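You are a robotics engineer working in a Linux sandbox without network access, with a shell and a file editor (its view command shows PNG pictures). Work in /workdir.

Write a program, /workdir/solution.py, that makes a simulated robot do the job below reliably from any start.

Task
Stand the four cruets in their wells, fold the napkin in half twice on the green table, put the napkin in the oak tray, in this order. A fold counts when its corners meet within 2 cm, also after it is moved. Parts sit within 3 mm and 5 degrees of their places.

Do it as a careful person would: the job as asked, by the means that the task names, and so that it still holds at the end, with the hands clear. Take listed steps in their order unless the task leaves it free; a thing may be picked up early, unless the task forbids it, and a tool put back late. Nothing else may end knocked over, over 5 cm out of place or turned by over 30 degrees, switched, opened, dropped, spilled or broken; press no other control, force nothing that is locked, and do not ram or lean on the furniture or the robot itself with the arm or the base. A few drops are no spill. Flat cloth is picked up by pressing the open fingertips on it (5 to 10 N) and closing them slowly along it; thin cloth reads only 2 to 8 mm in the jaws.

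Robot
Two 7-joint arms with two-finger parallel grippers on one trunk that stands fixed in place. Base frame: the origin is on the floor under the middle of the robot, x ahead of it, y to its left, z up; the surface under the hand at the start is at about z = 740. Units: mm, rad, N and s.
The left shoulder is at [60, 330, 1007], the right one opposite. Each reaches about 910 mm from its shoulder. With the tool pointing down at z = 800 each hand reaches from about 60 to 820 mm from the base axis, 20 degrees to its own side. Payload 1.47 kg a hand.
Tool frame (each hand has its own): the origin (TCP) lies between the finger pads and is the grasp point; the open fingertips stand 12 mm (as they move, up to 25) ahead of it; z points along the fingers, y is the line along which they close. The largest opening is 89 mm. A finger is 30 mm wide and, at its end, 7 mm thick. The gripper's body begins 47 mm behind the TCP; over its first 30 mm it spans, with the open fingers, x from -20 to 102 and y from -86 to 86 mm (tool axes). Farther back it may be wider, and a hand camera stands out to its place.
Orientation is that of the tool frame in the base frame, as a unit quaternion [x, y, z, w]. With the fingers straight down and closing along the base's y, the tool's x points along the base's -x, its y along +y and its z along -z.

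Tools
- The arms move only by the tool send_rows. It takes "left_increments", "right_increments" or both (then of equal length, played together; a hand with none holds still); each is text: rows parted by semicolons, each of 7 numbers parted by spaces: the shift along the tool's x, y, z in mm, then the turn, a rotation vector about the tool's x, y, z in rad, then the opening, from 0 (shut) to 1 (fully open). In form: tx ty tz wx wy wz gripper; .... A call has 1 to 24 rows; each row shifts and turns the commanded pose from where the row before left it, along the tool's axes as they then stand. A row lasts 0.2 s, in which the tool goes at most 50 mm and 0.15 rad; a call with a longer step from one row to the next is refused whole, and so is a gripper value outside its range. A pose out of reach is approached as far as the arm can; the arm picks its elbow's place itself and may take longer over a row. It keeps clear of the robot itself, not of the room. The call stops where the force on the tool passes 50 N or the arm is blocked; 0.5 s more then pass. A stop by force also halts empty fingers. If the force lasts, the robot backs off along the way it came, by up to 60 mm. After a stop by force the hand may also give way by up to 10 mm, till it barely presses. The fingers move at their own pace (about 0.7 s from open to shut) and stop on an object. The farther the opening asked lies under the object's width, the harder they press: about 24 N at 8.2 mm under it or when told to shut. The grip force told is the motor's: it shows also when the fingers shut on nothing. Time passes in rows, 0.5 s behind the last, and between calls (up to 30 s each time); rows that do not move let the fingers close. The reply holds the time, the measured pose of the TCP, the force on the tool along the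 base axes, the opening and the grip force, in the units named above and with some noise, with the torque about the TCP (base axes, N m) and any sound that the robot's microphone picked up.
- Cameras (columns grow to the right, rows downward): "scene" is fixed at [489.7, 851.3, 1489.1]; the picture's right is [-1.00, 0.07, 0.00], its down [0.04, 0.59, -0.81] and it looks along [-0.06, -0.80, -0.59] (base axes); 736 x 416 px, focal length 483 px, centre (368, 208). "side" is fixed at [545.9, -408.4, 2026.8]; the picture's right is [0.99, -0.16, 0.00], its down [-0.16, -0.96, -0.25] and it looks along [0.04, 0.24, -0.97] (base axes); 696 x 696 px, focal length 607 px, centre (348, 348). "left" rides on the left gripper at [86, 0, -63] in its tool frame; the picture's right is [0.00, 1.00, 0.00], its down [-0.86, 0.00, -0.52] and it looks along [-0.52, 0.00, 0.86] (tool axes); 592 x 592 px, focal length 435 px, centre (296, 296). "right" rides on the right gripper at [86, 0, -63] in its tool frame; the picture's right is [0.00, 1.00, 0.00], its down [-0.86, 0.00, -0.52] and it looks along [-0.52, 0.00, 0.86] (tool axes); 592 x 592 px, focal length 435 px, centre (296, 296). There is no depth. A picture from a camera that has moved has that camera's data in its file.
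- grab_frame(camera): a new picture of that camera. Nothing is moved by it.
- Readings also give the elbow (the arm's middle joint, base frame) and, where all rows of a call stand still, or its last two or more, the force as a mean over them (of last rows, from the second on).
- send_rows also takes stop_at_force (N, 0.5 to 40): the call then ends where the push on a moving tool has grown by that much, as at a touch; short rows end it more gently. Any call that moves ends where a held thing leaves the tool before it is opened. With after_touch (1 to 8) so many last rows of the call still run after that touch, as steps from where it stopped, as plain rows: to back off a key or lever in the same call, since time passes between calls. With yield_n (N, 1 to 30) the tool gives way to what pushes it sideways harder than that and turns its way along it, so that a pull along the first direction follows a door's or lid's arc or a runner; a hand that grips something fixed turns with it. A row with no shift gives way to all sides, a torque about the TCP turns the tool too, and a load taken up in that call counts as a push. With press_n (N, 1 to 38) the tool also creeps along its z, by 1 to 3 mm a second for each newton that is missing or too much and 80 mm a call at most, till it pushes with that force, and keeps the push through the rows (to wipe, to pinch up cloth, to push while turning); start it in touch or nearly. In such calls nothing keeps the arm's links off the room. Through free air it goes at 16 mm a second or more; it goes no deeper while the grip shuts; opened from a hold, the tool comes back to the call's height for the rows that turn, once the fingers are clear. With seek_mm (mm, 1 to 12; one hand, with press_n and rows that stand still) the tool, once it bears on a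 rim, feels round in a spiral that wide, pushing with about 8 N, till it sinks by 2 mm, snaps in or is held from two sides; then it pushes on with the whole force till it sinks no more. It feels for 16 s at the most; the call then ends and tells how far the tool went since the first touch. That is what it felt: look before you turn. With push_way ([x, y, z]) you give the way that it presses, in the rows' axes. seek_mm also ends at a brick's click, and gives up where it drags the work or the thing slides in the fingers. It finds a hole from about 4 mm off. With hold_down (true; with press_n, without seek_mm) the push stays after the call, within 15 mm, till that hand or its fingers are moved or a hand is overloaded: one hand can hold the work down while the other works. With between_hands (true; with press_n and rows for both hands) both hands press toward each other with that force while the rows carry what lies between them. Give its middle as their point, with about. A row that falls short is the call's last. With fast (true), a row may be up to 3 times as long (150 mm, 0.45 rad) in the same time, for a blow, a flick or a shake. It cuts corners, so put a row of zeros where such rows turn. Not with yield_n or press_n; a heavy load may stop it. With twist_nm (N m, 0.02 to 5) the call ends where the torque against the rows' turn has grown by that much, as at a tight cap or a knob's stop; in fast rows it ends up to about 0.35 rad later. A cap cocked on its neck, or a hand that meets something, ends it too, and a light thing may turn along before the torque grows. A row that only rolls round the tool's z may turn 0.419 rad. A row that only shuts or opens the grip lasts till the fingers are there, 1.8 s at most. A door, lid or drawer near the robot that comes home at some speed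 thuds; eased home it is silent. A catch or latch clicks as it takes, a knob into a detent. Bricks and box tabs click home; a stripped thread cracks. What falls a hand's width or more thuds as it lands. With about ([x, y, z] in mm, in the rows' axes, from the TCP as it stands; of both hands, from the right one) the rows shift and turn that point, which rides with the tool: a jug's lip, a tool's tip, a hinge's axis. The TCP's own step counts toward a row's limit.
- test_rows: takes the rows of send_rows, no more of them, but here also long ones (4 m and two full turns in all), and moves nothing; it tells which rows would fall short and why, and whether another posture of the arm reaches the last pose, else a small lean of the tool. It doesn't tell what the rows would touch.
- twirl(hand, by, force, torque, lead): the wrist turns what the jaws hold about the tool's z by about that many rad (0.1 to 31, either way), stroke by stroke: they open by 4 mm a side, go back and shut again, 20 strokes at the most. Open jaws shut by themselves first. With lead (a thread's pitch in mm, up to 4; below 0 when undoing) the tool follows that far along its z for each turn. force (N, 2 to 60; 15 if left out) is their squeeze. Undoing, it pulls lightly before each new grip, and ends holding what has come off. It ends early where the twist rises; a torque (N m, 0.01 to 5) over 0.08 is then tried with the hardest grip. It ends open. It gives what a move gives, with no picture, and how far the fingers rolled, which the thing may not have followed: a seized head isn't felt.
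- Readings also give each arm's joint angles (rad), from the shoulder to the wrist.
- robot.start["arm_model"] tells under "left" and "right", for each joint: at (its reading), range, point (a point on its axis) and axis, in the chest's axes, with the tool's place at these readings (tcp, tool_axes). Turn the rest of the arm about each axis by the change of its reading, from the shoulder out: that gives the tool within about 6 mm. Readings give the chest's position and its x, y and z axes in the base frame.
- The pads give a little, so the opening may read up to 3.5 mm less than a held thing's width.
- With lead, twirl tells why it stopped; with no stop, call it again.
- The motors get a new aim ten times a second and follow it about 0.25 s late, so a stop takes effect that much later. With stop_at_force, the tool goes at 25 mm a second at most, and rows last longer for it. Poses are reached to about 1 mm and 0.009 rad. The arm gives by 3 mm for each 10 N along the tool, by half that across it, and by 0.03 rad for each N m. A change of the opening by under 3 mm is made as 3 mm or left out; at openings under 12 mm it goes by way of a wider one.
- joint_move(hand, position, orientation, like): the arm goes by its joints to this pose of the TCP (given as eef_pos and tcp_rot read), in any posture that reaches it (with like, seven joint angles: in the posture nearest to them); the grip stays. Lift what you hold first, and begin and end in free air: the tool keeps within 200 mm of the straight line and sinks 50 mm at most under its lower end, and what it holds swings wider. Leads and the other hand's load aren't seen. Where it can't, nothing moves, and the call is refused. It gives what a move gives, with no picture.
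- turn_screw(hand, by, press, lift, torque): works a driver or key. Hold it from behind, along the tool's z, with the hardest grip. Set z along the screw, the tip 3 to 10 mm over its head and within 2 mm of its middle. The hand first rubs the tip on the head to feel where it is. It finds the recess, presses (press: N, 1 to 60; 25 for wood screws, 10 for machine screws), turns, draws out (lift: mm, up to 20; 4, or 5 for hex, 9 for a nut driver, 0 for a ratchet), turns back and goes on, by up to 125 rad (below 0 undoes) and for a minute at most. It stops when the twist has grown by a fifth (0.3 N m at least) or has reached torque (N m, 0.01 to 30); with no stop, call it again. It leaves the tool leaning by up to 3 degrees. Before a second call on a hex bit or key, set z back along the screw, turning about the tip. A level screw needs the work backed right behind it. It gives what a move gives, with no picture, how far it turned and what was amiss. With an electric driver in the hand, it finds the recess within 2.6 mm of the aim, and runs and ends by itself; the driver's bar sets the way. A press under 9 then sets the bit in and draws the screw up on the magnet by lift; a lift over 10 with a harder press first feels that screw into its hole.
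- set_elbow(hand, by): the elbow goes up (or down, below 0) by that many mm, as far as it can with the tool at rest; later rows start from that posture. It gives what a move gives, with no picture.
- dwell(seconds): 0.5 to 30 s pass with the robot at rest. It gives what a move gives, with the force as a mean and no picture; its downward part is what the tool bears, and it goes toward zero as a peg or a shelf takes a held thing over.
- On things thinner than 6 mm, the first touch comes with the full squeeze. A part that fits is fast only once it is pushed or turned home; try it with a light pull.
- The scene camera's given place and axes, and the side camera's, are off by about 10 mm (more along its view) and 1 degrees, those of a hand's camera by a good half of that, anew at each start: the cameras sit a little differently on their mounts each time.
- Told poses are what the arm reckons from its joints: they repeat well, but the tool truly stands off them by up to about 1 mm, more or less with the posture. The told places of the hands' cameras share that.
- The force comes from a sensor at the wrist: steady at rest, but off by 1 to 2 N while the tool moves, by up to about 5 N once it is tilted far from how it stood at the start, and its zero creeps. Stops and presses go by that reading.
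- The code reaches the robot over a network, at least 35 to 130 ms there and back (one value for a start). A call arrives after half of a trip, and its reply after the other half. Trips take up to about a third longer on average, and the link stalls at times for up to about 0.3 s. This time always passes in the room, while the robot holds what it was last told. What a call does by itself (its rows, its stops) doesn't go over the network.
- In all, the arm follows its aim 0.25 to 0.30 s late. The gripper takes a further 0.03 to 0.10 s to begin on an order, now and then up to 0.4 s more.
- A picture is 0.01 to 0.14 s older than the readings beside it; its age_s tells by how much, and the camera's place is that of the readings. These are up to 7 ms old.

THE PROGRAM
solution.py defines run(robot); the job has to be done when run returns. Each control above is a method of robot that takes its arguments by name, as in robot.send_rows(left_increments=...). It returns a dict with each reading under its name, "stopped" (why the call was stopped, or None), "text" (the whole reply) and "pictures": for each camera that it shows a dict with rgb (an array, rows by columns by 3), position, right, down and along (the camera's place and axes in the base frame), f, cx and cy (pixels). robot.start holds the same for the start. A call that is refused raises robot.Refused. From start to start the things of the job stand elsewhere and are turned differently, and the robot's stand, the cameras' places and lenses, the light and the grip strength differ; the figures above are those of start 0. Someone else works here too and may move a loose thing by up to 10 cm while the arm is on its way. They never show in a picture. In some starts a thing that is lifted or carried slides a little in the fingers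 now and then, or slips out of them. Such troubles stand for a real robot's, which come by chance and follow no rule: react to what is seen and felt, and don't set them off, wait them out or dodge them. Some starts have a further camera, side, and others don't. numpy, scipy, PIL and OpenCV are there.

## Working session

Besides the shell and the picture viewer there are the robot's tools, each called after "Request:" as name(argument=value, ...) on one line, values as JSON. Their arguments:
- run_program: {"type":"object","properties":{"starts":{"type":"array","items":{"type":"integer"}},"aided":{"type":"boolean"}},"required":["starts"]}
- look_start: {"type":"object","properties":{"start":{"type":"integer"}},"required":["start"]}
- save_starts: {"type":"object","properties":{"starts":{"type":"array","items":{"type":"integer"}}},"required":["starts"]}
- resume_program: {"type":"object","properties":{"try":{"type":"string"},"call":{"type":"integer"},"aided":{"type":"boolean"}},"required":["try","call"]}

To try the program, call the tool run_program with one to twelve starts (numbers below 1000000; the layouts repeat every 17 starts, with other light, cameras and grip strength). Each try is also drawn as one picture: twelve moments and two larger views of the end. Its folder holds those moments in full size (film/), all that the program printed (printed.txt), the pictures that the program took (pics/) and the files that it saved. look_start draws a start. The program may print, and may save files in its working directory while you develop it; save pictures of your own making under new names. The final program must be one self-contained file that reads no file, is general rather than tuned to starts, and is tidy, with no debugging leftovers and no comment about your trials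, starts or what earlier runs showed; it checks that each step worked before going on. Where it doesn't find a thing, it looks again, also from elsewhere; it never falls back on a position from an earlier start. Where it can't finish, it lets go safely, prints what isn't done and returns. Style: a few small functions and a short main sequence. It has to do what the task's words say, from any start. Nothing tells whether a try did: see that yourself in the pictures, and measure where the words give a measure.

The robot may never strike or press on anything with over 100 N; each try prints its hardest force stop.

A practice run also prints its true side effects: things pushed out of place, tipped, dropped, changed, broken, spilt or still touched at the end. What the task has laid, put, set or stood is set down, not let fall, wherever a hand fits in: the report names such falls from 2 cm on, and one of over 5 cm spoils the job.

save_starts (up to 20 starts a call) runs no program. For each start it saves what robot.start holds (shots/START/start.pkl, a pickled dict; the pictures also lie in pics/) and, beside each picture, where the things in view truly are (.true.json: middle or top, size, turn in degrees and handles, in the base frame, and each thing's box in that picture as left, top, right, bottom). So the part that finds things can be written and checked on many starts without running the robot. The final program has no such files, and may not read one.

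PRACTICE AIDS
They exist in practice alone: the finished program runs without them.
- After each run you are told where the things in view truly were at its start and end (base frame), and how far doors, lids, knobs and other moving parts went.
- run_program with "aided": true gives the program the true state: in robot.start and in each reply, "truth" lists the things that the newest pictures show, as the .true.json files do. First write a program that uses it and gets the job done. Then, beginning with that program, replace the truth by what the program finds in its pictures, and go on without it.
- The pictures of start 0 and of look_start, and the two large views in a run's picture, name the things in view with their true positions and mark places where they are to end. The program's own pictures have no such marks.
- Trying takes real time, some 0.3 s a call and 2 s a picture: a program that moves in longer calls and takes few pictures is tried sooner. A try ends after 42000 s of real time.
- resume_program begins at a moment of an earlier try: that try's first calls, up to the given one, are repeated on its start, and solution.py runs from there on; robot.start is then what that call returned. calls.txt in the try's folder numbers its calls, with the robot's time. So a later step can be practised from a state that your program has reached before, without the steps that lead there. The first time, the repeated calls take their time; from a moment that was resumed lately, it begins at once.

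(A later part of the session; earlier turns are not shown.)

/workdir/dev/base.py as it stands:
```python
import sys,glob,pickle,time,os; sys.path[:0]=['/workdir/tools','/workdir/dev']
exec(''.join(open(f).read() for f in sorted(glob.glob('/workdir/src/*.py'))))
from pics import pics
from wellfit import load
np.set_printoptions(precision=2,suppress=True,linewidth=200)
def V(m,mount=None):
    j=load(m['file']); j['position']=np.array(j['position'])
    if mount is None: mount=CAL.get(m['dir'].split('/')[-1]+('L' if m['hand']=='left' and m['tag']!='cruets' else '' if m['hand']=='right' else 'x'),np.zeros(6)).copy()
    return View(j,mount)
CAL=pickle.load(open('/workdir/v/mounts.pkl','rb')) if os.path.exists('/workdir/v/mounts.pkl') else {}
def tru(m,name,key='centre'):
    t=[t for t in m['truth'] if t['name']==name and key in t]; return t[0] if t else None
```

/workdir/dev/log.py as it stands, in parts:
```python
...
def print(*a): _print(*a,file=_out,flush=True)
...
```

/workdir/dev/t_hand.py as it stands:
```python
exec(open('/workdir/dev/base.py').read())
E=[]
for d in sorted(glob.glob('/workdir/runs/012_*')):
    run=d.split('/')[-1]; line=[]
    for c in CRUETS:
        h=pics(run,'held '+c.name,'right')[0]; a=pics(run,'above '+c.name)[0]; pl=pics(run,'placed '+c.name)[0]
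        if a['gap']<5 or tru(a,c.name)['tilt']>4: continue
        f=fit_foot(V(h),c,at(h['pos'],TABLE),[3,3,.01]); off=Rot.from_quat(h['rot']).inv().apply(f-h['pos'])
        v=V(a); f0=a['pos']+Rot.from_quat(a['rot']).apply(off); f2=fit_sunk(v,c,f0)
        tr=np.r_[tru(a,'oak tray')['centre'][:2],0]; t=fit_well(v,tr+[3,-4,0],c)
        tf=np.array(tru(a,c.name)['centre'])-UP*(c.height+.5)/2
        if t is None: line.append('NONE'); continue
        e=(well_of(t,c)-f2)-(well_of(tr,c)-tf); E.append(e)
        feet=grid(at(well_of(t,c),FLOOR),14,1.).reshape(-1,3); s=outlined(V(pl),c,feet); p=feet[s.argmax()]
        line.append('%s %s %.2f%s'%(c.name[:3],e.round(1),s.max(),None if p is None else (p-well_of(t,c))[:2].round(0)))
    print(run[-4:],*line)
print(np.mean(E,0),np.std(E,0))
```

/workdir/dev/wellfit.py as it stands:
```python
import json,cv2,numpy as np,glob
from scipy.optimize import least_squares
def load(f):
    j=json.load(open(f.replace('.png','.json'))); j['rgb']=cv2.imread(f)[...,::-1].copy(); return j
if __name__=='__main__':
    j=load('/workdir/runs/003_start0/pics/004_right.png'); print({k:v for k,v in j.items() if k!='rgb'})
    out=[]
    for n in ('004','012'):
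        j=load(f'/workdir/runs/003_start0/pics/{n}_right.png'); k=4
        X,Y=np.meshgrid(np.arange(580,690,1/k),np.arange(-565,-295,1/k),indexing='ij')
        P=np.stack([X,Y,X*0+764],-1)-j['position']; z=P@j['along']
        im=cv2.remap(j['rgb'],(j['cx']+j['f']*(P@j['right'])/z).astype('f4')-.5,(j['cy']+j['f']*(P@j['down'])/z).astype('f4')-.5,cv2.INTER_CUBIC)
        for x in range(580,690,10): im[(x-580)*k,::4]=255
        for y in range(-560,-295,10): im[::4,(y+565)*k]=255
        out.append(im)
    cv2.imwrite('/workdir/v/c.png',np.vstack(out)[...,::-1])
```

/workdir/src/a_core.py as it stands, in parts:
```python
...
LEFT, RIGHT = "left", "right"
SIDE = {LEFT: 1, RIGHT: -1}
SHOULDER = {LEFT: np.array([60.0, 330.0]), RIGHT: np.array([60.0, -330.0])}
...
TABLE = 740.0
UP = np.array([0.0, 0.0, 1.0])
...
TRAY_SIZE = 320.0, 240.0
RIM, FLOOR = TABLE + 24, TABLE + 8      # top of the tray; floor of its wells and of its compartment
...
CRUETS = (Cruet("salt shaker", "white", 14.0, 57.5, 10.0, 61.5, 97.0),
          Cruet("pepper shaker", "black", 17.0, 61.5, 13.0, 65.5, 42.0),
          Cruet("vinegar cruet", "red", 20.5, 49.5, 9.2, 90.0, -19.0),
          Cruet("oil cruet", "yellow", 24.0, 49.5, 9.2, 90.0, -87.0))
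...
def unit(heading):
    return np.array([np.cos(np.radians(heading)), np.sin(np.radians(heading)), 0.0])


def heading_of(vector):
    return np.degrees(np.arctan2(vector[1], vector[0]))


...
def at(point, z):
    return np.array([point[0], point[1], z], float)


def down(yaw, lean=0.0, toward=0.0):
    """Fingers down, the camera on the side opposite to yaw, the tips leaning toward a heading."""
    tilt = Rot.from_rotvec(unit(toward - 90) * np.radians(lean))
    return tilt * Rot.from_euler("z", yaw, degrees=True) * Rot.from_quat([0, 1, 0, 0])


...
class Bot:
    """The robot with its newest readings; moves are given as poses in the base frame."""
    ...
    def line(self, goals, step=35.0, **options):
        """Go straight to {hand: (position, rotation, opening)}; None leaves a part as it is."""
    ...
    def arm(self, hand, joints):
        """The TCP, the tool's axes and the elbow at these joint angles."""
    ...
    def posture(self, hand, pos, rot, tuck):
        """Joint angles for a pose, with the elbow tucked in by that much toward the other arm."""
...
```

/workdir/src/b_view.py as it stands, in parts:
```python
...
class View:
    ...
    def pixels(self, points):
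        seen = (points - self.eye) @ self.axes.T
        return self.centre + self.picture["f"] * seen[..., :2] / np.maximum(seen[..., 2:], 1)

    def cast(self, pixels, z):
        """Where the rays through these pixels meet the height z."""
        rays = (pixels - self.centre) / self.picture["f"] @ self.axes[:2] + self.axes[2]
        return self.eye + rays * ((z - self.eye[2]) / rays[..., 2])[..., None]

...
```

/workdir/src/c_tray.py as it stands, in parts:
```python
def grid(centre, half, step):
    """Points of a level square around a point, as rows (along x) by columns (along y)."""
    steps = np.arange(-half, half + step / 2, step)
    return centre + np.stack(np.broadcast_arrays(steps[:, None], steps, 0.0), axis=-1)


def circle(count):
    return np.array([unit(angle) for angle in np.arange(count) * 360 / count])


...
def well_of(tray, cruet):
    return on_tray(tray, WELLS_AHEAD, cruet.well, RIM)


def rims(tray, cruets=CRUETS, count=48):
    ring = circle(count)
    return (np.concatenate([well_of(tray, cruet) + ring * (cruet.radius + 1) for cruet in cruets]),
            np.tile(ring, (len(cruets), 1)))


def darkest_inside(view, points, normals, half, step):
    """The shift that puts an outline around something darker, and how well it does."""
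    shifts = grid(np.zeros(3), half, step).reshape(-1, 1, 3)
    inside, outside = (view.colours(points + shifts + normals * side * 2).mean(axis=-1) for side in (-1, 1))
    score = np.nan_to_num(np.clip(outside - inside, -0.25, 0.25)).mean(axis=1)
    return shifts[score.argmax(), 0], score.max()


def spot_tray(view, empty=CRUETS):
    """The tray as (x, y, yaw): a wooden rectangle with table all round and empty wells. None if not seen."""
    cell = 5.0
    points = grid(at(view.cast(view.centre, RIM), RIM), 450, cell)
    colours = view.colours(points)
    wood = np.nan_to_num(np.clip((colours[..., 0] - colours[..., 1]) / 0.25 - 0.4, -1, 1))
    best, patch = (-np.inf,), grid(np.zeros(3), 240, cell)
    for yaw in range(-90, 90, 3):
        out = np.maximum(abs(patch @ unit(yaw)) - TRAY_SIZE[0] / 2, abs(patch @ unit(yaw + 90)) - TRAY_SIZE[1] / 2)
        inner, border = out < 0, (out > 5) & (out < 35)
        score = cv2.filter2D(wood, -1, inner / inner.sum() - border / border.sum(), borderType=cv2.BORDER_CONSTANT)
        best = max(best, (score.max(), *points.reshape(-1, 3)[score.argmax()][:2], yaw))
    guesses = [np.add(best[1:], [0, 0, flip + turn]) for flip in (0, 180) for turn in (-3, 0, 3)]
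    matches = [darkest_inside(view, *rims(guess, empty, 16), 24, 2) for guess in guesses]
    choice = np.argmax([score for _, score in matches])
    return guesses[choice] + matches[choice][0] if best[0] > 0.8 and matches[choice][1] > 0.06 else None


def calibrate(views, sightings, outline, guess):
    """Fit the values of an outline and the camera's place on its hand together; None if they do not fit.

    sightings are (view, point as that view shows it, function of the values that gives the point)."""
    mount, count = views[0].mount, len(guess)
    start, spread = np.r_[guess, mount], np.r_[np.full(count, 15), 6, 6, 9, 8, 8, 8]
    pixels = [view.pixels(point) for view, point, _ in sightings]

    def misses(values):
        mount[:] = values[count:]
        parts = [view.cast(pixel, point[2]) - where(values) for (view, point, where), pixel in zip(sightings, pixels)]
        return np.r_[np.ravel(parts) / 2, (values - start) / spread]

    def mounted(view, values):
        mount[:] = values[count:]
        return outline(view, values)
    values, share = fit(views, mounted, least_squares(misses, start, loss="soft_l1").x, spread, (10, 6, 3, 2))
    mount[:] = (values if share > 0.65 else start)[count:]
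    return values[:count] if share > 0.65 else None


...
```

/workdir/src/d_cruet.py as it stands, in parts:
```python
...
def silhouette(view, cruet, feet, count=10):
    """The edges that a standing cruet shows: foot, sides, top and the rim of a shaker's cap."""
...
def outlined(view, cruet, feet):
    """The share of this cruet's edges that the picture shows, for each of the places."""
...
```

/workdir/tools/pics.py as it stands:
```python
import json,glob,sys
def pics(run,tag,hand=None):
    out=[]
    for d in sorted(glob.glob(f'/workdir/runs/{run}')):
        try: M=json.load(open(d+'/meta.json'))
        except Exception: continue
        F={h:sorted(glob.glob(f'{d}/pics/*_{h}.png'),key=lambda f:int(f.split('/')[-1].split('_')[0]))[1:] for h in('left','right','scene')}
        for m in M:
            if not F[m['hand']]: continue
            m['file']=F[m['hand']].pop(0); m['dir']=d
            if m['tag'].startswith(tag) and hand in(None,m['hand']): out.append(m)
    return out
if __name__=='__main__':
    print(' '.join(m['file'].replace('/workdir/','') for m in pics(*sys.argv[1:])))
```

View /workdir/v/scenes.png

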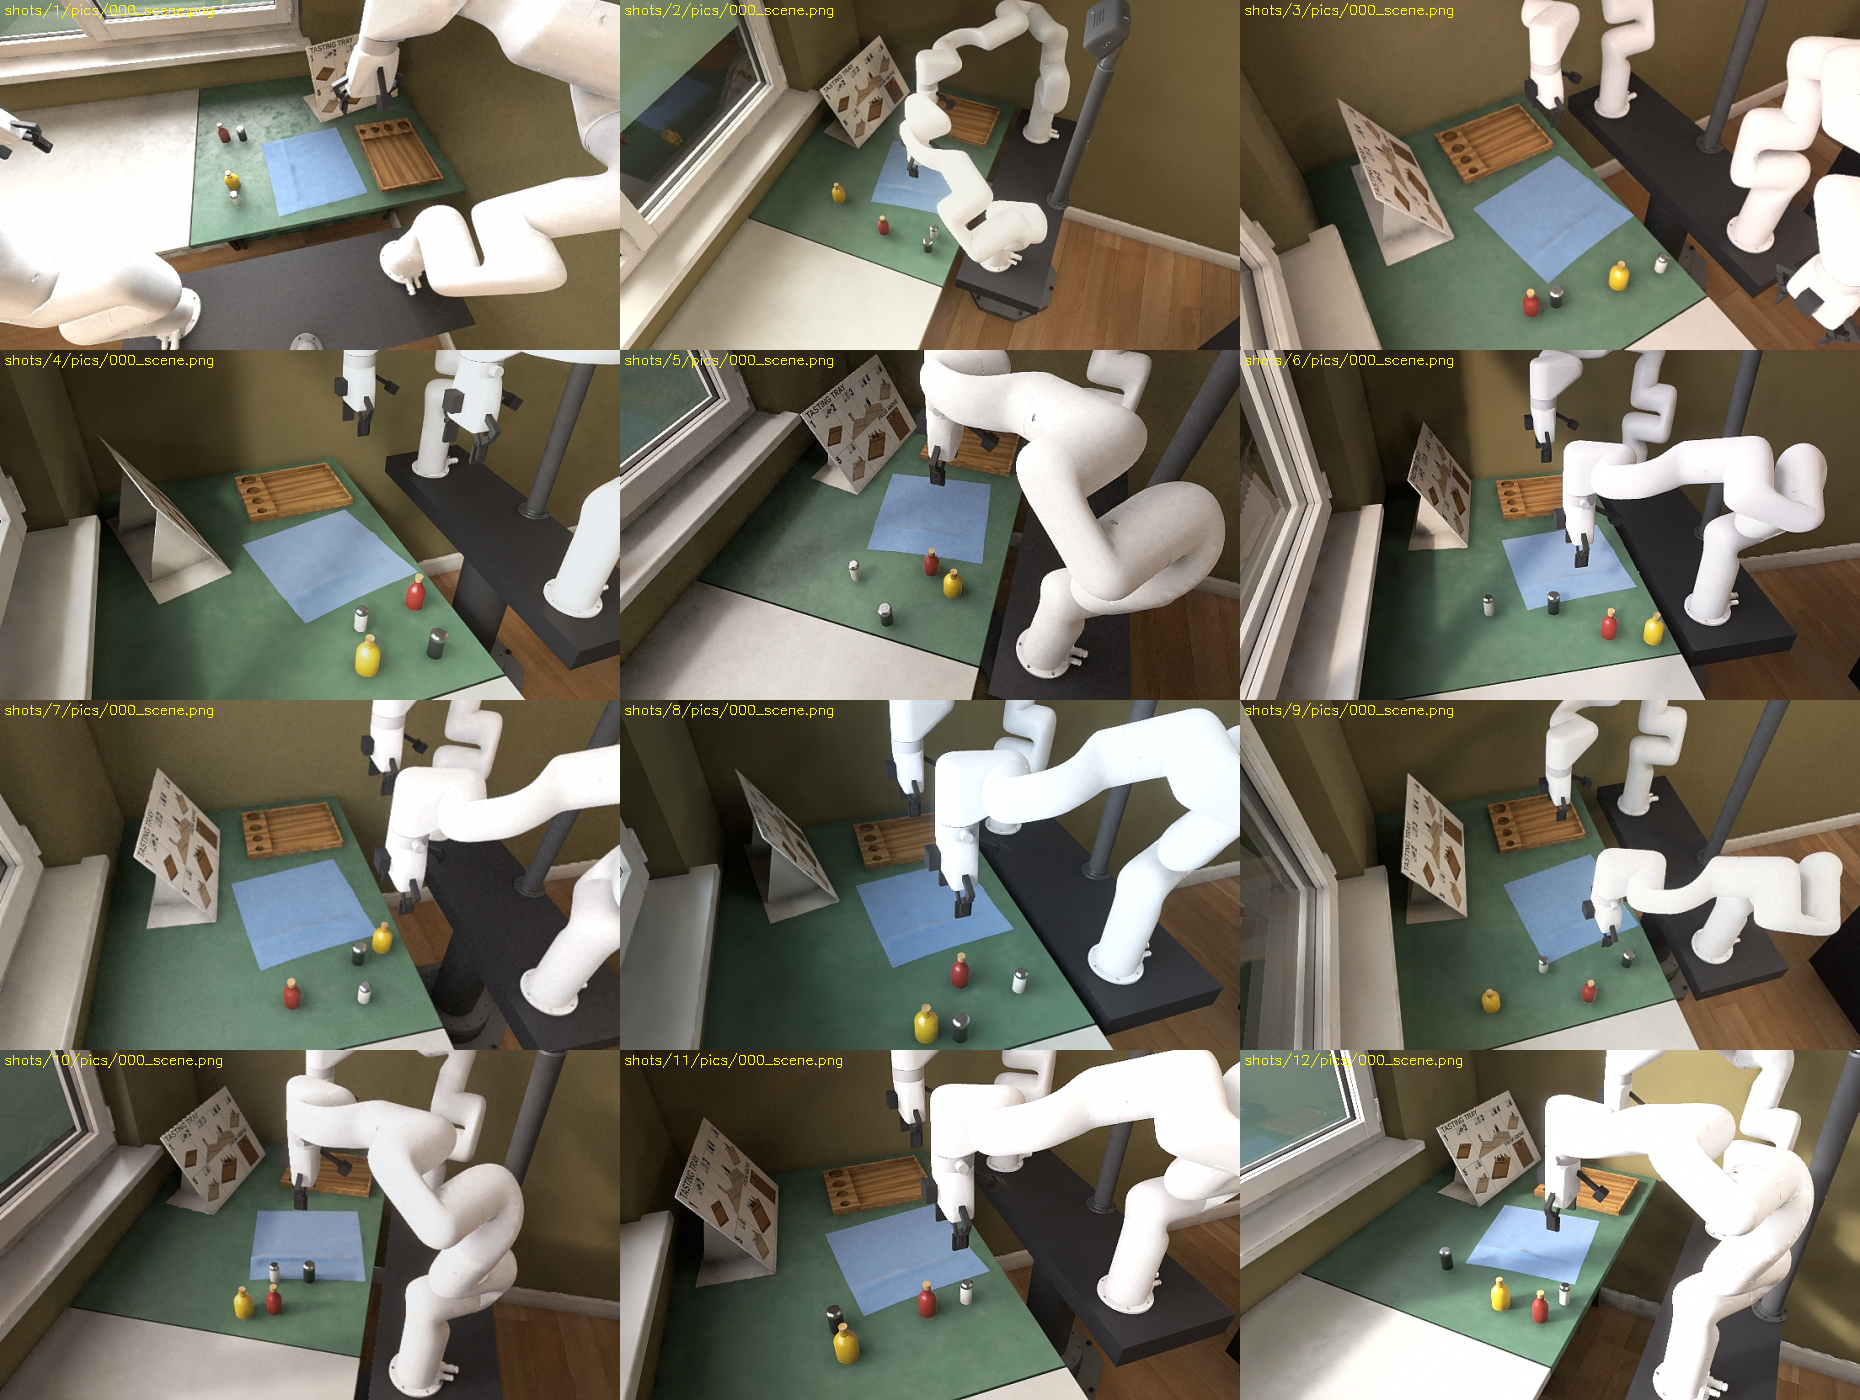

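```bash
cd /workdir && python3 - <<'E'
import re
s=open('src/c_tray.py').read()
a=s.index('def spot_tray'); b=s.index('def calibrate')
new='''def tray_outline(view, tray):
    """The tray's edges against the table: the foot of the sides that face the camera, the top of the others."""
    parts = []
    for side in range(4):
        out, along = unit(tray[2] + 90 * side), unit(tray[2] + 90 * side + 90)
        middle = at(tray, RIM) + out * TRAY_SIZE[side % 2] / 2
        middle[2] = TABLE if (view.eye - middle) @ out > 0 else RIM
        points = middle + np.outer(np.linspace(-0.45, 0.45, 30) * TRAY_SIZE[1 - side % 2], along)
        parts.append((points, np.tile(out, (30, 1))))
    return np.concatenate(parts, axis=1)


def spot_tray(view, yaw=None):
    """The tray as (x, y, yaw), or None. Its empty wells tell which way it lies, unless a former yaw does."""
    points = grid(at(view.cast(view.centre, RIM), RIM), 450, 5.0)
    colours = view.colours(points)
    wood = np.nan_to_num(np.clip((colours[..., 0] - colours[..., 1]) / 0.25 - 0.4, -1, 1))
    best, patch = (-np.inf,), grid(np.zeros(3), 240, 5.0)
    for turn in np.arange(-90, 90, 3) + (yaw or 0):
        out = np.maximum(abs(patch @ unit(turn)) - TRAY_SIZE[0] / 2, abs(patch @ unit(turn + 90)) - TRAY_SIZE[1] / 2)
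        inner, border = out < 0, (out > 5) & (out < 35)
        score = cv2.filter2D(wood, -1, inner / inner.sum() - border / border.sum(), borderType=cv2.BORDER_CONSTANT)
        best = max(best, (score.max(), *points.reshape(-1, 3)[score.argmax()][:2], turn))
    if best[0] < 0.8:
        return None
    tray = fit([view], tray_outline, best[1:], np.array([8, 8, 3]), (12, 6, 3))[0]
    if yaw is not None:
        return tray
    guesses = tray, tray + [0, 0, 180]
    matches = [darkest_inside(view, *rims(guess, count=16), 24, 2) for guess in guesses]
    choice = np.argmax([score for _, score in matches])
    return guesses[choice] + matches[choice][0] if matches[choice][1] > 0.06 else None


'''
open('src/c_tray.py','w').write(s[:a]+new+s[b:])
E
cat > dev/t_end.py <<'E'
exec(open('/workdir/dev/base.py').read())
for d in sorted(glob.glob('/workdir/runs/012_*')):
    run=d.split('/')[-1]; m0,m1=pics(run,'tray')
    t0=spot_tray(V(m0,np.zeros(6)))-np.r_[tru(m0,'oak tray')['centre'][:2],0]
    v=V(m1); t=spot_tray(v,0.0); tr=tru(m1,'oak tray'); line=[]
    for c in CRUETS:
        well=well_of(t,c); feet=grid(at(well,FLOOR),14,1.).reshape(-1,3); s=outlined(v,c,feet); p=feet[s.argmax()]; q=tru(m1,c.name)
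        line.append('%.2f%s%s'%(s.max(),(p-well)[:2].round(0),'' if q and q['tilt']<4 and q['centre'][1]<-100 else 'BAD'))
    print(run[-4:],t0.round(1),(t-np.r_[tr['centre'][:2],tr['yaw']+90]).round(1),*line)
E
python3 dev/t_end.py; python3 dev/t_hand.py | tail -14 | cut -c1-200; grep -h -E "^set left" runs/012_*/log.txt | cut -d'[' -f2 | cut -d']' -f1 | tr '\n' ';'
```

```text
1700 [-10.5  11.6  -0.2] [-1.4  0.4 -0.1] 0.78[ 1. -1.] 0.40[ 4. -4.]BAD 0.43[ 3. -7.] 0.35[ 5. -5.]
1701 [ 1.5 -0.5  0.1] [ 0.2 -0.3 -0.2] 0.73[ 0. -1.] 0.63[ 0. -1.] 0.55[ 2. -2.] 0.62[ 2. -3.]
1702 [-5.1 -1.9 -0.3] [ 1.1 -0.6 -0.6] 0.80[-2. -1.] 0.86[-1. -2.] 0.77[ 1. -1.] 0.73[ 0. -2.]
1703 [-0.9  1.8  0.4] [ 0.3  1.  -0.1] 0.72[0. 0.] 0.72[ 0. -2.] 0.62[ 3. -3.] 0.49[ 5. -5.]
1704 [-5.9  5.  -0.5] [ 0.9 -0.   0.1] 0.73[1. 0.] 0.63[0. 0.] 0.68[ 2. -1.] 0.69[2. 1.]
1705 [ 0.7 -0.2 -0.4] [-0.1 -0.5 -0. ] 0.82[-1. -2.] 0.77[ 0. -3.] 0.59[ 0. -1.] 0.72[0. 0.]
1706 [ 8.4  5.4 -0.7] [ 2.6 -1.2  0. ] 0.82[-1.  0.] 0.79[ 0. -1.] 0.69[0. 0.] 0.72[-1. -3.]
1707 [-1.   6.1  0.2] [ 0.5 -1.9 -0.1] 0.67[ 2. -2.] 0.65[3. 0.] 0.62[ 3. -4.] 0.39[  5. -12.]
1709 [-4.   2.1 -0.4] [ 1.9 -0.6 -0.1] 0.81[ 0. -2.] 0.81[ 0. -2.] 0.66[ 1. -2.] 0.67[ 2. -1.]
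1710 [-0.1 -4.7  0.1] [-0.2 -0.2 -0.1] 0.78[ 0. -1.] 0.74[ 1. -1.] 0.60[0. 0.] 0.62[ 0. -4.]
1712 [-4.1 -6.  -0.2] [ 1.  -1.6 -0.8] 0.73[ 1. -1.] 0.70[ 0. -1.] 0.58[ 4. -6.] 0.37[-4. -2.]BAD
1716 [ 5.1 -3.  -0.1] [ 0.5 -1.8 -0. ] 0.70[0. 1.] 0.67[1. 0.] 0.70[ 3. -4.] 0.71[ 4. -6.]
1700 sal [ 0.2  0.7 -0.1] 0.86[ 1. -3.] vin [-0.3  1.1  0.5] 0.76[2. 5.] oil [-0.9 -0.6 -2.1] 0.81[2. 1.]
1701 sal [0.4 2.7 0.4] 0.80[ 1. -2.] pep [ 0.5  0.6 -0.1] 0.77[ 1. -1.] vin [0.5 1.  0.8] 0.77[ 0. -4.] oil [-0.2  0.4  1.1] 0.82[-1. -1.]
1702 sal [0.3 1.9 0. ] 0.87[ 0. -3.] pep [ 0.9 -0.   0.1] 0.84[ 1. -2.] vin [ 0.1 -0.4 -0.1] 0.76[ 0. -1.]
1703 sal [ 0.4  0.7 -0.5] 0.82[-1. -1.] pep [ 0.4  0.5 -1. ] 0.86[-1. -2.] vin [ 0.1  1.3 -2.7] 0.84[ 1. -2.] oil [0.4 0.6 0.7] 0.82[ 1. -1.]
1704 sal [0.3 1.5 0.8] 0.82[ 1. -2.] pep [ 0.   0.4 -0.2] 0.81[ 0. -2.] vin [-0.7 -0.  -1.7] 0.76[ 2. -1.] oil [0.2 0.  0.7] 0.78[1. 0.]
1705 sal [-0.   0.7  0.8] 0.86[ 1. -2.] pep [ 0.  -0.5  0.8] 0.85[ 1. -3.] vin [ 0.1 -0.2 -0. ] 0.72[-1. -3.] oil [0.1 0.3 1.9] 0.80[3. 3.]
1706 sal [0.2 0.2 0.6] 0.80[-1. -3.] pep [0.5 2.6 1.9] 0.79[ 0. -3.] vin [ 0.4  0.5 -1.7] 0.66[ 0. -1.] oil [0.7 0.3 0.2] 0.84[-2. -2.]
1707 sal [0.7 1.7 0.5] 0.81[ 0. -3.] pep [ 0.4  0.6 -0.3] 0.82[3. 1.] vin [0.3 0.9 0.9] 0.73[ 2. -2.] oil [0.6 0.  0.6] 0.80[-1. -1.]
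1709 pep [ 0.5  1.3 -0.1] 0.74[ 0. -3.] vin [0.4 0.1 1.1] 0.76[ 0. -2.] oil [ 0.9  1.  -0.8] 0.80[ 1. -2.]
1710 sal [-0.2  0.5  0.5] 0.82[ 1. -3.] pep [-0.1  0.6 -0.3] 0.85[ 1. -2.] vin [-0.1 -0.1 -1. ] 0.78[ 0. -2.] oil [-1.  -0.  -1.8] 0.82[ 2. -2.]
1712 sal [ 1.   0.5 -1.1] 0.83[ 1. -3.] pep [ 0.8  2.  -0. ] 0.84[ 0. -3.] vin [0.6 0.8 1. ] 0.76[ 1. -3.]
1716 sal [0.2 1.1 0.2] 0.80[1. 0.] pep [-0.5  0.5 -0. ] 0.77[ 2. -1.] vin [-0.1 -0.2 -0.4] 0.74[ 1. -3.] oil [ 0.5 -0.2 -2.5] 0.82[ 2. -1.]
[ 0.22  0.62 -0.06] [0.44 0.75 1.05]
550.5, 120.2, 790.0;479.9, 209.8, 790.4;540.0, 150.0, 789.5;600.3, 89.4, 790.0;590.5, 100.1, 790.8;339.2, 290.5, 790.0;340.3, 290.2, 790.2;379.7, 270.3, 789.9;659.9, 0.3, 788.6;509.7, 179.6, 789.7;511.1, 180.0, 790.3;451.0, 229.9, 790.7;563.6, 5.6, 790.8;561.8, 6.3, 789.8;479.9, 210.1, 791.0;499.9, 189.8, 790.7;389.7, 270.0, 790.4;610.3, 70.1, 790.0;400.6, 260.5, 789.2;350.0, 290.1, 789.7;340.2, 289.8, 789.9;450.8, 230.7, 789.7;559.5, 130.1, 790.3;660.0, -0.1, 790.3;339.9, 289.8, 789.6;389.3, 269.7, 789.7;660.6, 0.3, 788.8;490.6, 199.7, 790.3;520.5, 170.2, 790.6;420.3, 250.1, 789.8;480.2, 210.2, 844.8;420.6, 249.6, 790.0;420.5, 250.1, 790.1;420.3, 249.8, 789.3;
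```

```bash
cd /workdir && cat > dev/t_ov.py <<'E'
exec(open('/workdir/dev/base.py').read())
ims=[]
for run,tag,idx in (('012_start1707','tray',1),('012_start1703','tray',1),('012_start1716','tray',1),('012_start1707','placed oil',0),('012_start1701','above salt',0),('012_start1702','above salt',0)):
    m=pics(run,tag)[idx]; v=V(m); im=cv2.imread(m['file']); S=4
    big=cv2.resize(im,None,fx=S,fy=S,interpolation=cv2.INTER_CUBIC); P=[]
    for c in CRUETS:
        q=tru(m,c.name)
        if q is None or q['centre'][1]>-100: continue
        f=np.array(q['centre'])-UP*(c.height+.5)/2
        px=v.pixels(silhouette(v,c,f,14)[0]); P.append(px)
        for p in px: cv2.circle(big,tuple(int(x) for x in (p+.5)*S),1,(0,255,0),-1)
    tr=np.r_[tru(m,'oak tray')['centre'][:2],0]
    for p in v.pixels(rims(tr)[0]): cv2.circle(big,tuple(int(x) for x in (p+.5)*S),1,(255,255,0),-1)
    c=(np.concatenate(P if tag=='tray' else P[-1:]).mean(0)*S).astype(int)
    big=np.pad(big,((500,500),(500,500),(0,0))); ims.append(big[c[1]+500-380:c[1]+500+380,c[0]+500-300:c[0]+500+300])
cv2.imwrite('v/a.png',np.vstack([np.hstack(ims[:3]),np.hstack(ims[3:])]))
E
python3 dev/t_ov.py
```

```text
(no output)
```

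View /workdir/v/a.png

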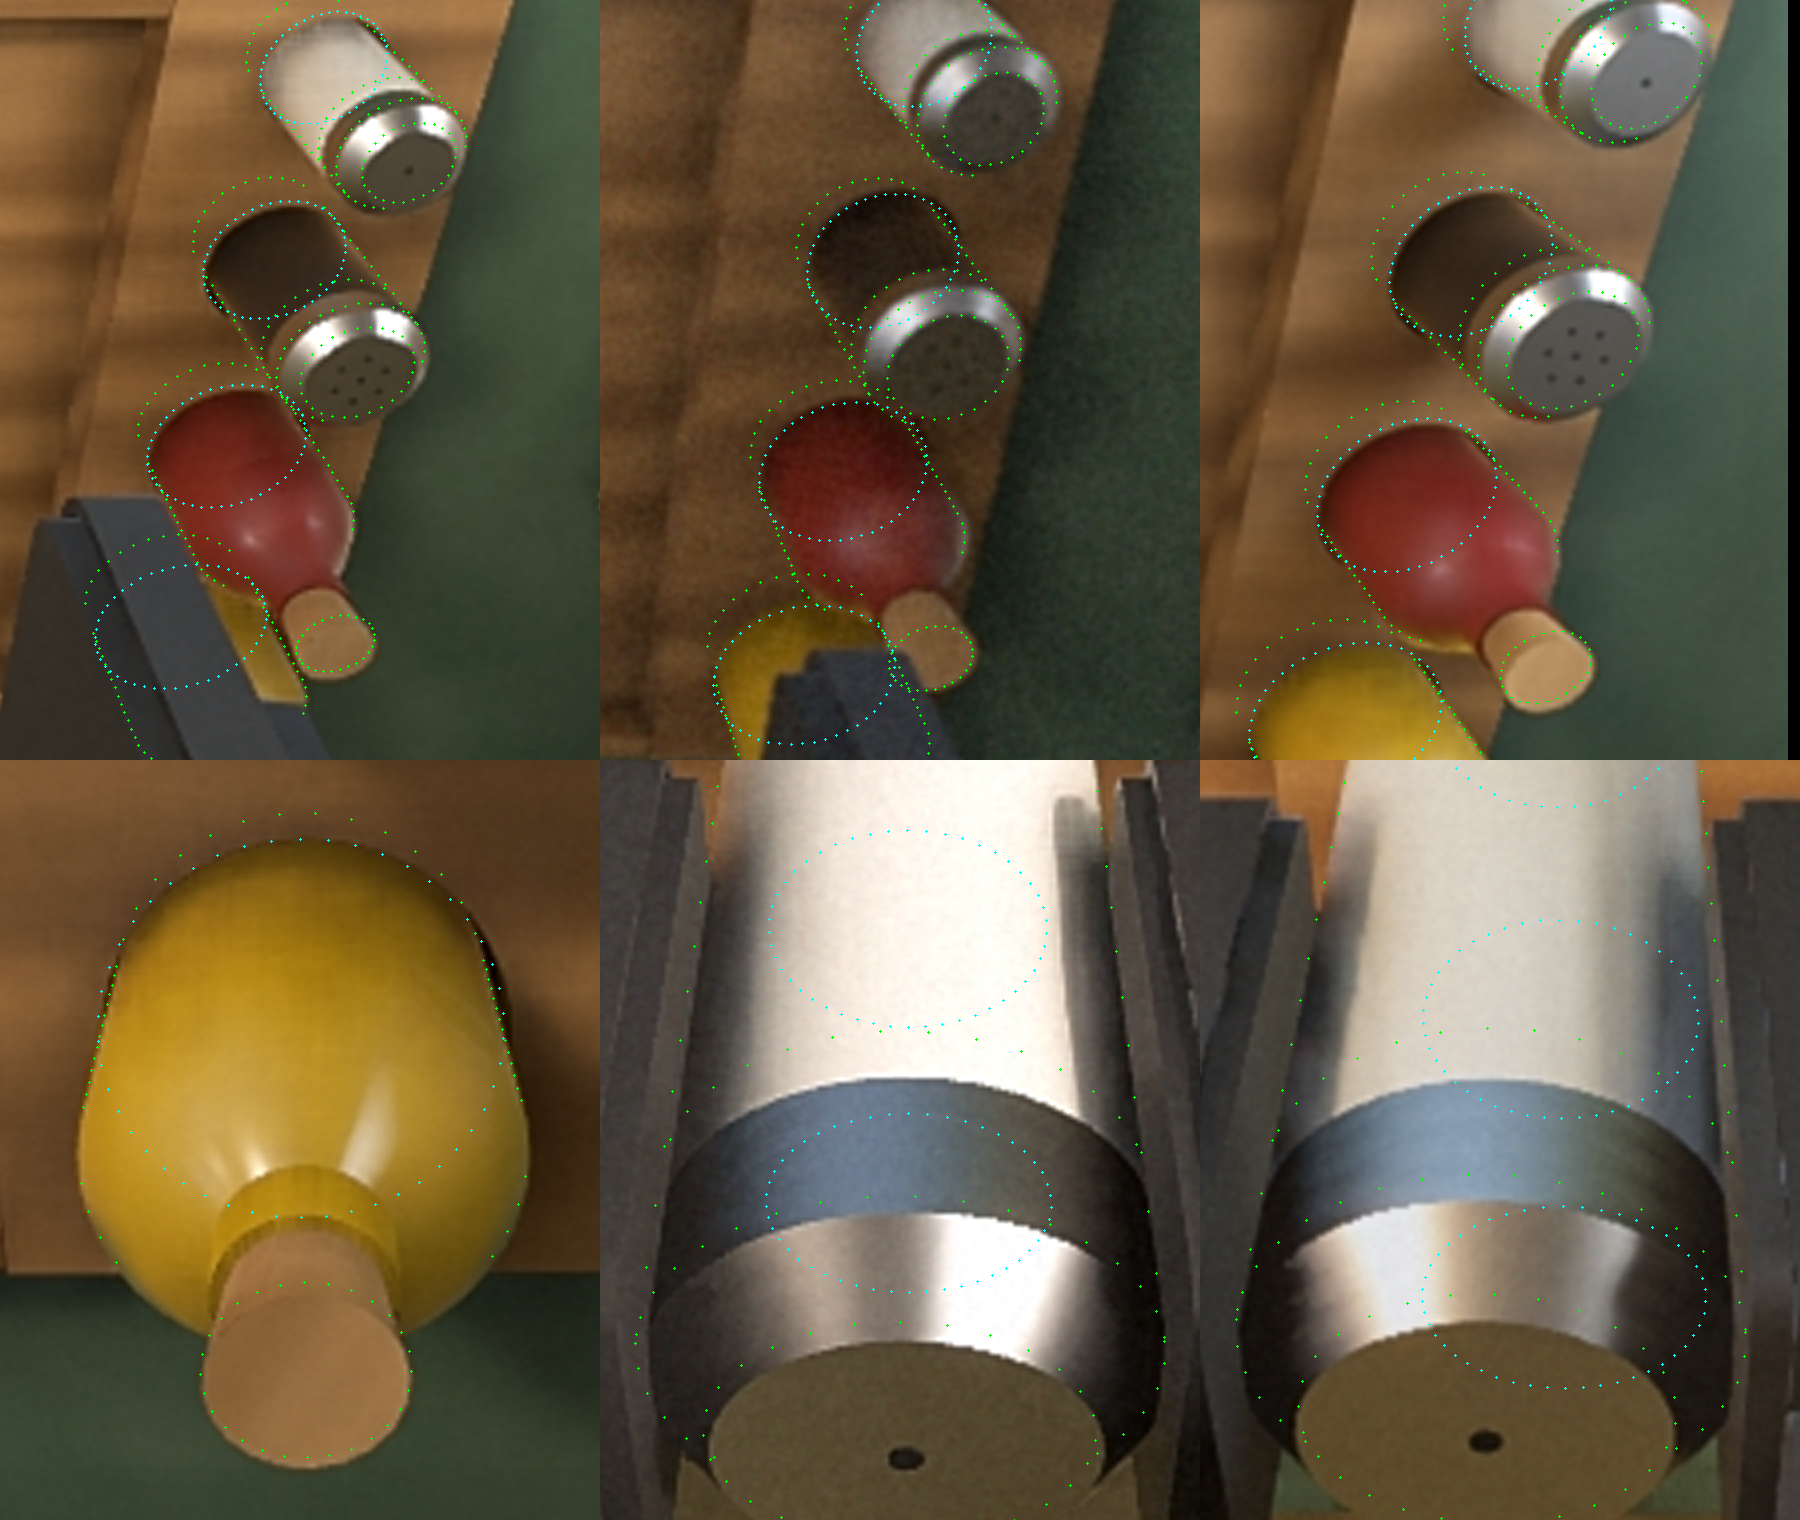

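```bash
cd /workdir && cat > dev/t_nap0.py <<'E'
exec(open('/workdir/dev/base.py').read())
ims=[]
for m in pics('012_*','napkin'):
    v=V(m); P=grid(np.array([500,0,TABLE]),400,4.); c=v.colours(P)
    rgb=np.nan_to_num(np.exp(c)-10).clip(0,255).astype(np.uint8)[...,::-1]
    b=np.nan_to_num(c[...,2]-c[...,1]); br=np.nan_to_num(c[...,2]-c[...,0])
    f=lambda x:cv2.applyColorMap(np.clip(128+x*280,0,255).astype(np.uint8),cv2.COLORMAP_JET)
    ims.append(np.hstack([rgb,f(b),f(br)])[::-1])
cv2.imwrite('v/a.png',np.vstack([np.hstack(ims[i:i+3]) for i in range(0,12,3)]))
E
python3 dev/t_nap0.py
```

```text
(no output)
```

View /workdir/v/a.png

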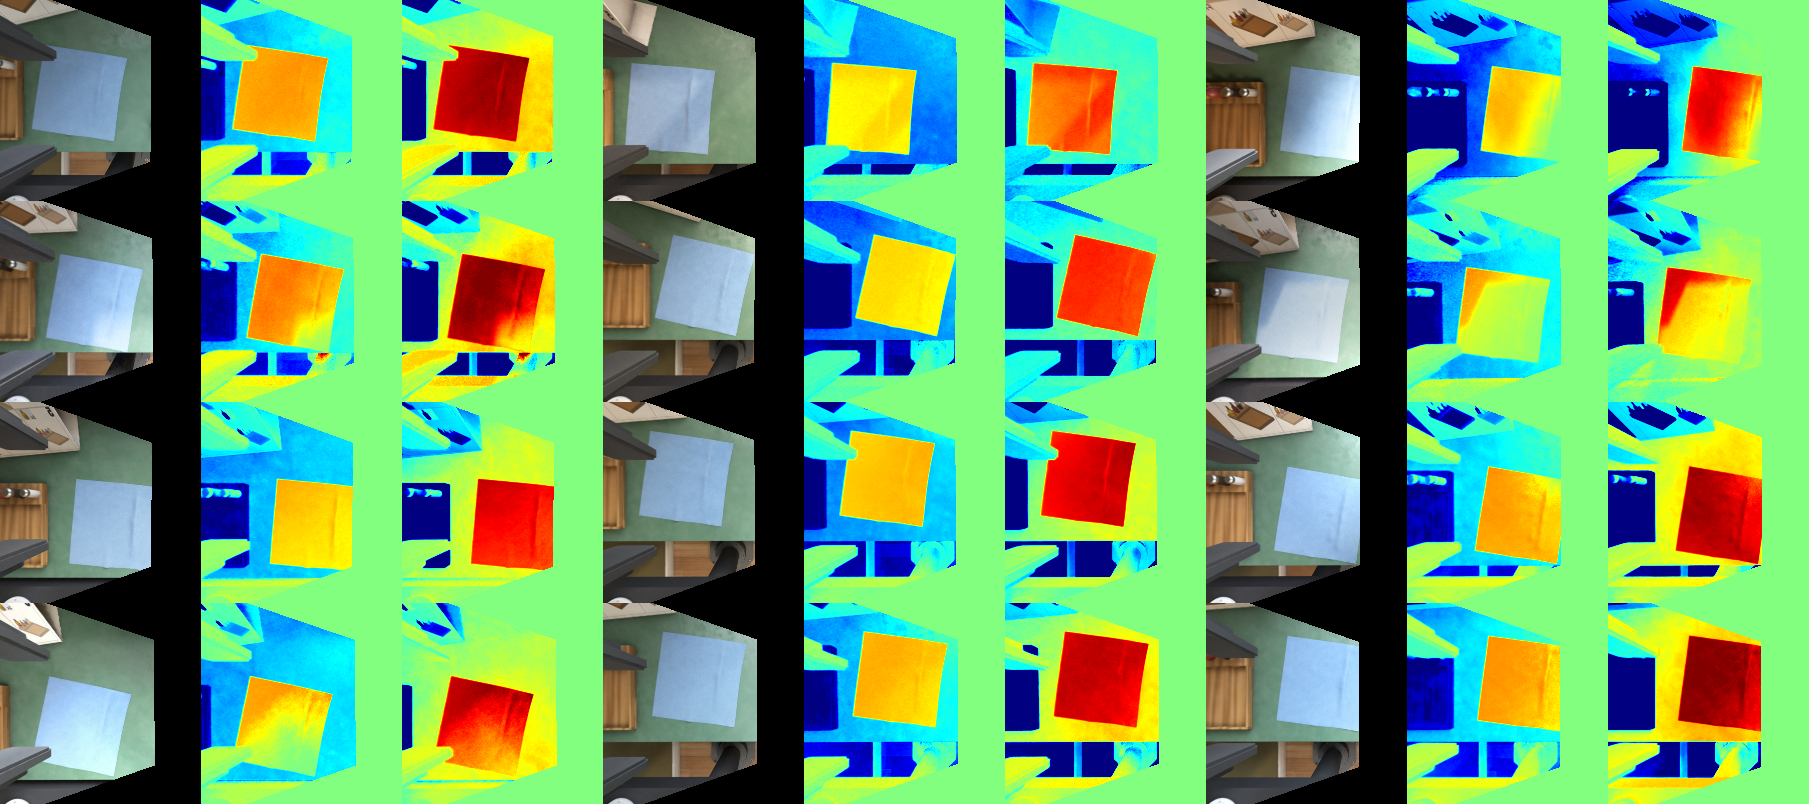

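```bash
cd /workdir && cat > dev/t_tuck.py <<'E'
exec(open('/workdir/dev/base.py').read())
class R: pass
r=R(); r.start=pickle.load(open('shots/0/start.pkl','rb')); b=Bot(r)
def show(h,q):
    tcp,ax,el=b.arm(h,q); bearing=heading_of(tcp[:2]-SHOULDER[h]); t=(el[:2]-SHOULDER[h])@unit(bearing-90*SIDE[h])[:2]
    yaw=heading_of(-ax[:,0]); print(h,tcp.round(),'yaw %.0f'%yaw,'elbow',el.round(),'tuck %.0f'%t, b.posture(h,tcp,down(yaw),t).round(2))
show(LEFT,[-0.6,1.0,1.5,1.7,-1.05,1.5,0.9]); show(RIGHT,[0.1,0.2,0.7,2.05,-0.15,0.93,-2.25]); show(RIGHT,[1.5,0.73,-1.12,1.54,0.67,1.3,0.3])
for h,p,yaw,t in ((RIGHT,[280,55,1120],0,0),(RIGHT,[337,-134,1120],0,0),(RIGHT,[337,-134,1120],0,60),(RIGHT,[465,-68,1120],0,0),(RIGHT,[375,10,1120],0,0),(RIGHT,[375,10,1120],0,-30),(RIGHT,[530,-367,905],-90,190),(RIGHT,[680,-417,905],-90,190),(RIGHT,[530,-567,905],-90,190),(RIGHT,[480,-180,1080],-90,80),(RIGHT,[480,-380,1080],-90,80),(LEFT,[500,400,1100],270,0),(RIGHT,[481,-276,930],-85,60),(RIGHT,[430,-215,930],-80,60)):
    q=b.posture(h,np.array(p,float),down(yaw),t); tcp,ax,el=b.arm(h,q); print(h,p,yaw,t,q.round(2),el.round(),(tcp-p).round())
print(r.start['arm_model']['right']['range'])
E
python3 dev/t_tuck.py; grep -h -E "^(pressed|start|laid|up|drag|posture)" runs/010_start1046/log.txt | cut -c1-170
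```

```text
left [565. 114. 908.] yaw 172 elbow [ 295.  427. 1162.] tuck -181 [-0.64  0.9   1.43  1.74 -0.92  1.35  0.83]
right [417.  17. 901.] yaw -1 elbow [ 154. -287. 1286.] tuck -34 [ 0.19  0.2   0.61  2.04 -0.14  0.95 -2.26]
right [512.  47. 930.] yaw 180 elbow [ 122. -121. 1210.] tuck 120 [ 1.49  0.71 -1.09  1.54  0.65  1.29  0.31]
right [280, 55, 1120] 0 0 [ 1.05 -0.1  -0.    1.72 -0.    1.53 -2.09] [  71. -311. 1304.] [ 0.  0. -0.]
right [337, -134, 1120] 0 0 [ 0.62 -0.45  0.    2.03 -0.    1.56 -2.53] [  -5. -376. 1294.] [ 0.  0. -0.]
right [337, -134, 1120] 0 60 [ 0.17 -0.48  0.32  2.03  0.15  1.57 -2.68] [ -33. -329. 1290.] [-0. -0. -0.]
right [465, -68, 1120] 0 0 [ 0.57  0.03 -0.    1.56 -0.    1.55 -2.57] [ 112. -296. 1298.] [ 0.  0. -0.]
right [375, 10, 1120] 0 0 [ 0.82 -0.03 -0.    1.64 -0.    1.54 -2.32] [  89. -299. 1302.] [ 0.  0. -0.]
right [375, 10, 1120] 0 -30 [ 0.94 -0.03 -0.12  1.64 -0.    1.54 -2.31] [  90. -300. 1302.] [ 0. -0. -0.]
right [530, -367, 905] -90 190 [ 1.27  0.77 -1.59  2.08  0.83  1.23 -2.25] [ 170. -151. 1218.] [ 0.  0. -0.]
right [680, -417, 905] -90 190 [ 0.64  1.26 -1.58  1.32  1.27  1.66 -2.27] [ 315. -206. 1098.] [-0.  0. -0.]
right [530, -567, 905] -90 190 [ 0.66  0.88 -1.48  1.85  0.91  1.32 -2.63] [ 273. -230. 1189.] [-0.  0. -0.]
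right [480, -180, 1080] -90 80 [-0.92 -0.28  1.1   1.83  0.25  1.45 -1.44] [  61. -255. 1295.] [-0. -0. -0.]
right [480, -380, 1080] -90 80 [-1.12 -0.31  0.86  1.91  0.24  1.44 -1.9 ] [  71. -262. 1296.] [ 0.  0. -0.]
left [500, 400, 1100] 270 0 [-0.16 -0.11 -0.    1.78 -0.    1.47  1.41] [  81.  333. 1304.] [ 0.  0. -0.]
right [481, -276, 930] -85 60 [-0.9  -0.2   0.99  2.27  0.2   0.99 -1.69] [  76. -280. 1300.] [-0.  0.  0.]
right [430, -215, 930] -80 60 [-0.37 -0.29  0.63  2.39  0.2   0.99 -1.61] [  31. -286. 1300.] [-0. -0.  0.]
[[-3.05433, 3.05433], [-2.02458, 2.05949], [-3.05433, 3.05433], [-0.05236, 3.15905], [-3.05433, 3.05433], [-1.65806, 3.10669], [-3.05433, 3.05433]]
pressed left call 5 t 8.7 [423.5, 203.1, 765.3] F [-1.6, 1.0, 8.9] gap 46.1 1.6 elb [147, 298, 1289] q [0.4, 0.1, -0.0, 2.6, 0.0, 0.4, -1.1]
pressed right call 5 t 8.7 [471.3, -77.7, 764.5] F [-0.1, -1.2, 5.5] gap 46.1 1.1 elb [198, -251, 1258] q [0.5, 0.4, 0.1, 2.2, -0.0, 0.6, -1.2]
start left call 8 t 31.3 [335.3, 154.1, 940.8] F [0.1, -0.3, -0.3] gap 2.3 2.3 elb [-17, 364, 1292] q [0.5, -0.5, 0.1, 2.6, 0.0, 1.1, -1.0]
start right call 8 t 31.3 [335.4, -134.7, 940.5] F [-0.1, 0.1, -0.2] gap 2.0 27.7 elb [-9, -357, 1295] q [0.5, -0.4, 0.1, 2.5, 0.1, 1.0, -1.0]
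laid left call 9 t 34.5 [581.2, 155.6, 771.8] F [-0.2, 0.1, 0.2] gap 2.3 2.9 elb [306, 260, 1159] q [0.3, 0.9, -0.0, 1.3, 0.1, 1.4, -1.3]
laid right call 9 t 34.5 [580.1, -135.6, 772.5] F [-0.1, 0.6, -0.7] gap 2.0 28.0 elb [308, -256, 1155] q [0.3, 0.9, 0.0, 1.3, 0.1, 1.4, -1.3]
posture left call 15 t 44.5 [600.7, 157.5, 902.6] F [0.4, 0.2, -0.1] gap 24.4 0.0 elb [294, 453, 1143] q [-0.7, 1.1, 1.5, 1.6, -1.1, 1.5, 0.9]
posture right call 15 t 44.5 [434.6, 8.6, 872.1] F [0.1, 0.4, 0.1] gap 24.1 0.0 elb [175, -283, 1277] q [0.1, 0.3, 0.6, 2.0, -0.2, 0.9, -2.2]
pressed left call 19 t 51.0 [571.4, 6.2, 763.2] F [-0.2, 0.8, 8.5] gap 56.0 3.0 elb [346, 357, 1086] q [-0.3, 1.2, 1.2, 1.6, -1.2, 1.3, 1.2]
pressed right call 19 t 51.0 [435.1, 9.7, 762.8] F [-1.5, -0.9, 9.0] gap 58.9 1.7 elb [232, -263, 1240] q [0.2, 0.5, 0.5, 2.1, -0.4, 0.6, -2.1]
up left call 23 t 63.9 [570.5, 6.4, 935.4] F [-0.2, 0.3, -0.5] gap 2.9 25.3 elb [318, 349, 1153] q [-0.3, 1.0, 1.4, 1.4, -1.0, 1.5, 1.1]
up right call 23 t 63.9 [435.4, 8.7, 936.8] F [0.6, -0.1, -0.5] gap 4.1 28.5 elb [151, -288, 1286] q [0.1, 0.2, 0.7, 1.9, -0.1, 1.1, -2.3]
start left call 25 t 65.9 [571.2, 204.5, 941.4] F [-1.3, -0.4, -0.1] gap 2.9 25.1 elb [253, 487, 1168] q [-0.9, 1.0, 1.6, 1.8, -1.0, 1.5, 0.9]
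start right call 25 t 65.9 [434.4, 205.0, 941.7] F [1.2, -0.3, -0.3] gap 4.1 28.4 elb [236, -172, 1187] q [0.6, 0.8, 0.6, 1.1, -0.4, 1.4, -2.0]
laid left call 26 t 69.1 [572.2, -35.5, 775.2] F [-1.5, 0.3, 2.8] gap 3.2 25.6 elb [336, 250, 1078] q [0.1, 1.2, 1.1, 1.2, -1.2, 1.6, 1.2]
laid right call 26 t 69.1 [434.9, -35.3, 773.1] F [2.1, 0.1, 0.1] gap 4.1 27.5 elb [221, -324, 1258] q [-0.2, 0.4, 0.8, 2.4, -0.2, 0.3, -2.5]
pressed right call 34 t 81.8 [511.3, -35.5, 764.4] F [-1.0, 0.1, 5.5] gap 50.8 0.4 elb [142, -112, 1192] q [1.4, 0.8, -0.9, 1.9, 0.8, 0.9, 0.1]
drag right call 38 t 88.6 [510.4, -21.8, 783.0] F [0.0, 0.0, 0.0] gap 3.2 28.7 elb [138, -116, 1197] q [1.4, 0.8, -0.9, 1.9, 0.8, 0.9, 0.1]
drag right call 39 t 90.8 [424.0, -139.2, 829.9] F [-0.3, 0.4, 0.1] gap 3.2 28.1 elb [70, -214, 1281] q [1.9, 0.3, -1.5, 2.4, 0.5, 0.8, 0.1]
drag right call 40 t 92.8 [424.0, -270.8, 830.2] F [-0.1, -0.2, -0.1] gap 3.2 28.4 elb [70, -240, 1291] q [2.0, 0.3, -1.8, 2.6, 0.5, 0.7, -0.2]
drag right call 41 t 94.7 [425.0, -391.6, 789.6] F [-0.1, 0.1, 0.2] gap 3.2 27.3 elb [113, -368, 1297] q [1.7, -0.1, -1.8, 2.6, -0.2, 0.5, -0.0]
drag right call 45 t 98.9 [444.0, -330.5, 929.8] F [-0.5, -0.2, 0.3] gap 88.7 0.2 elb [53, -200, 1275] q [2.0, 0.5, -2.1, 2.4, 0.5, 1.1, -0.4]
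```

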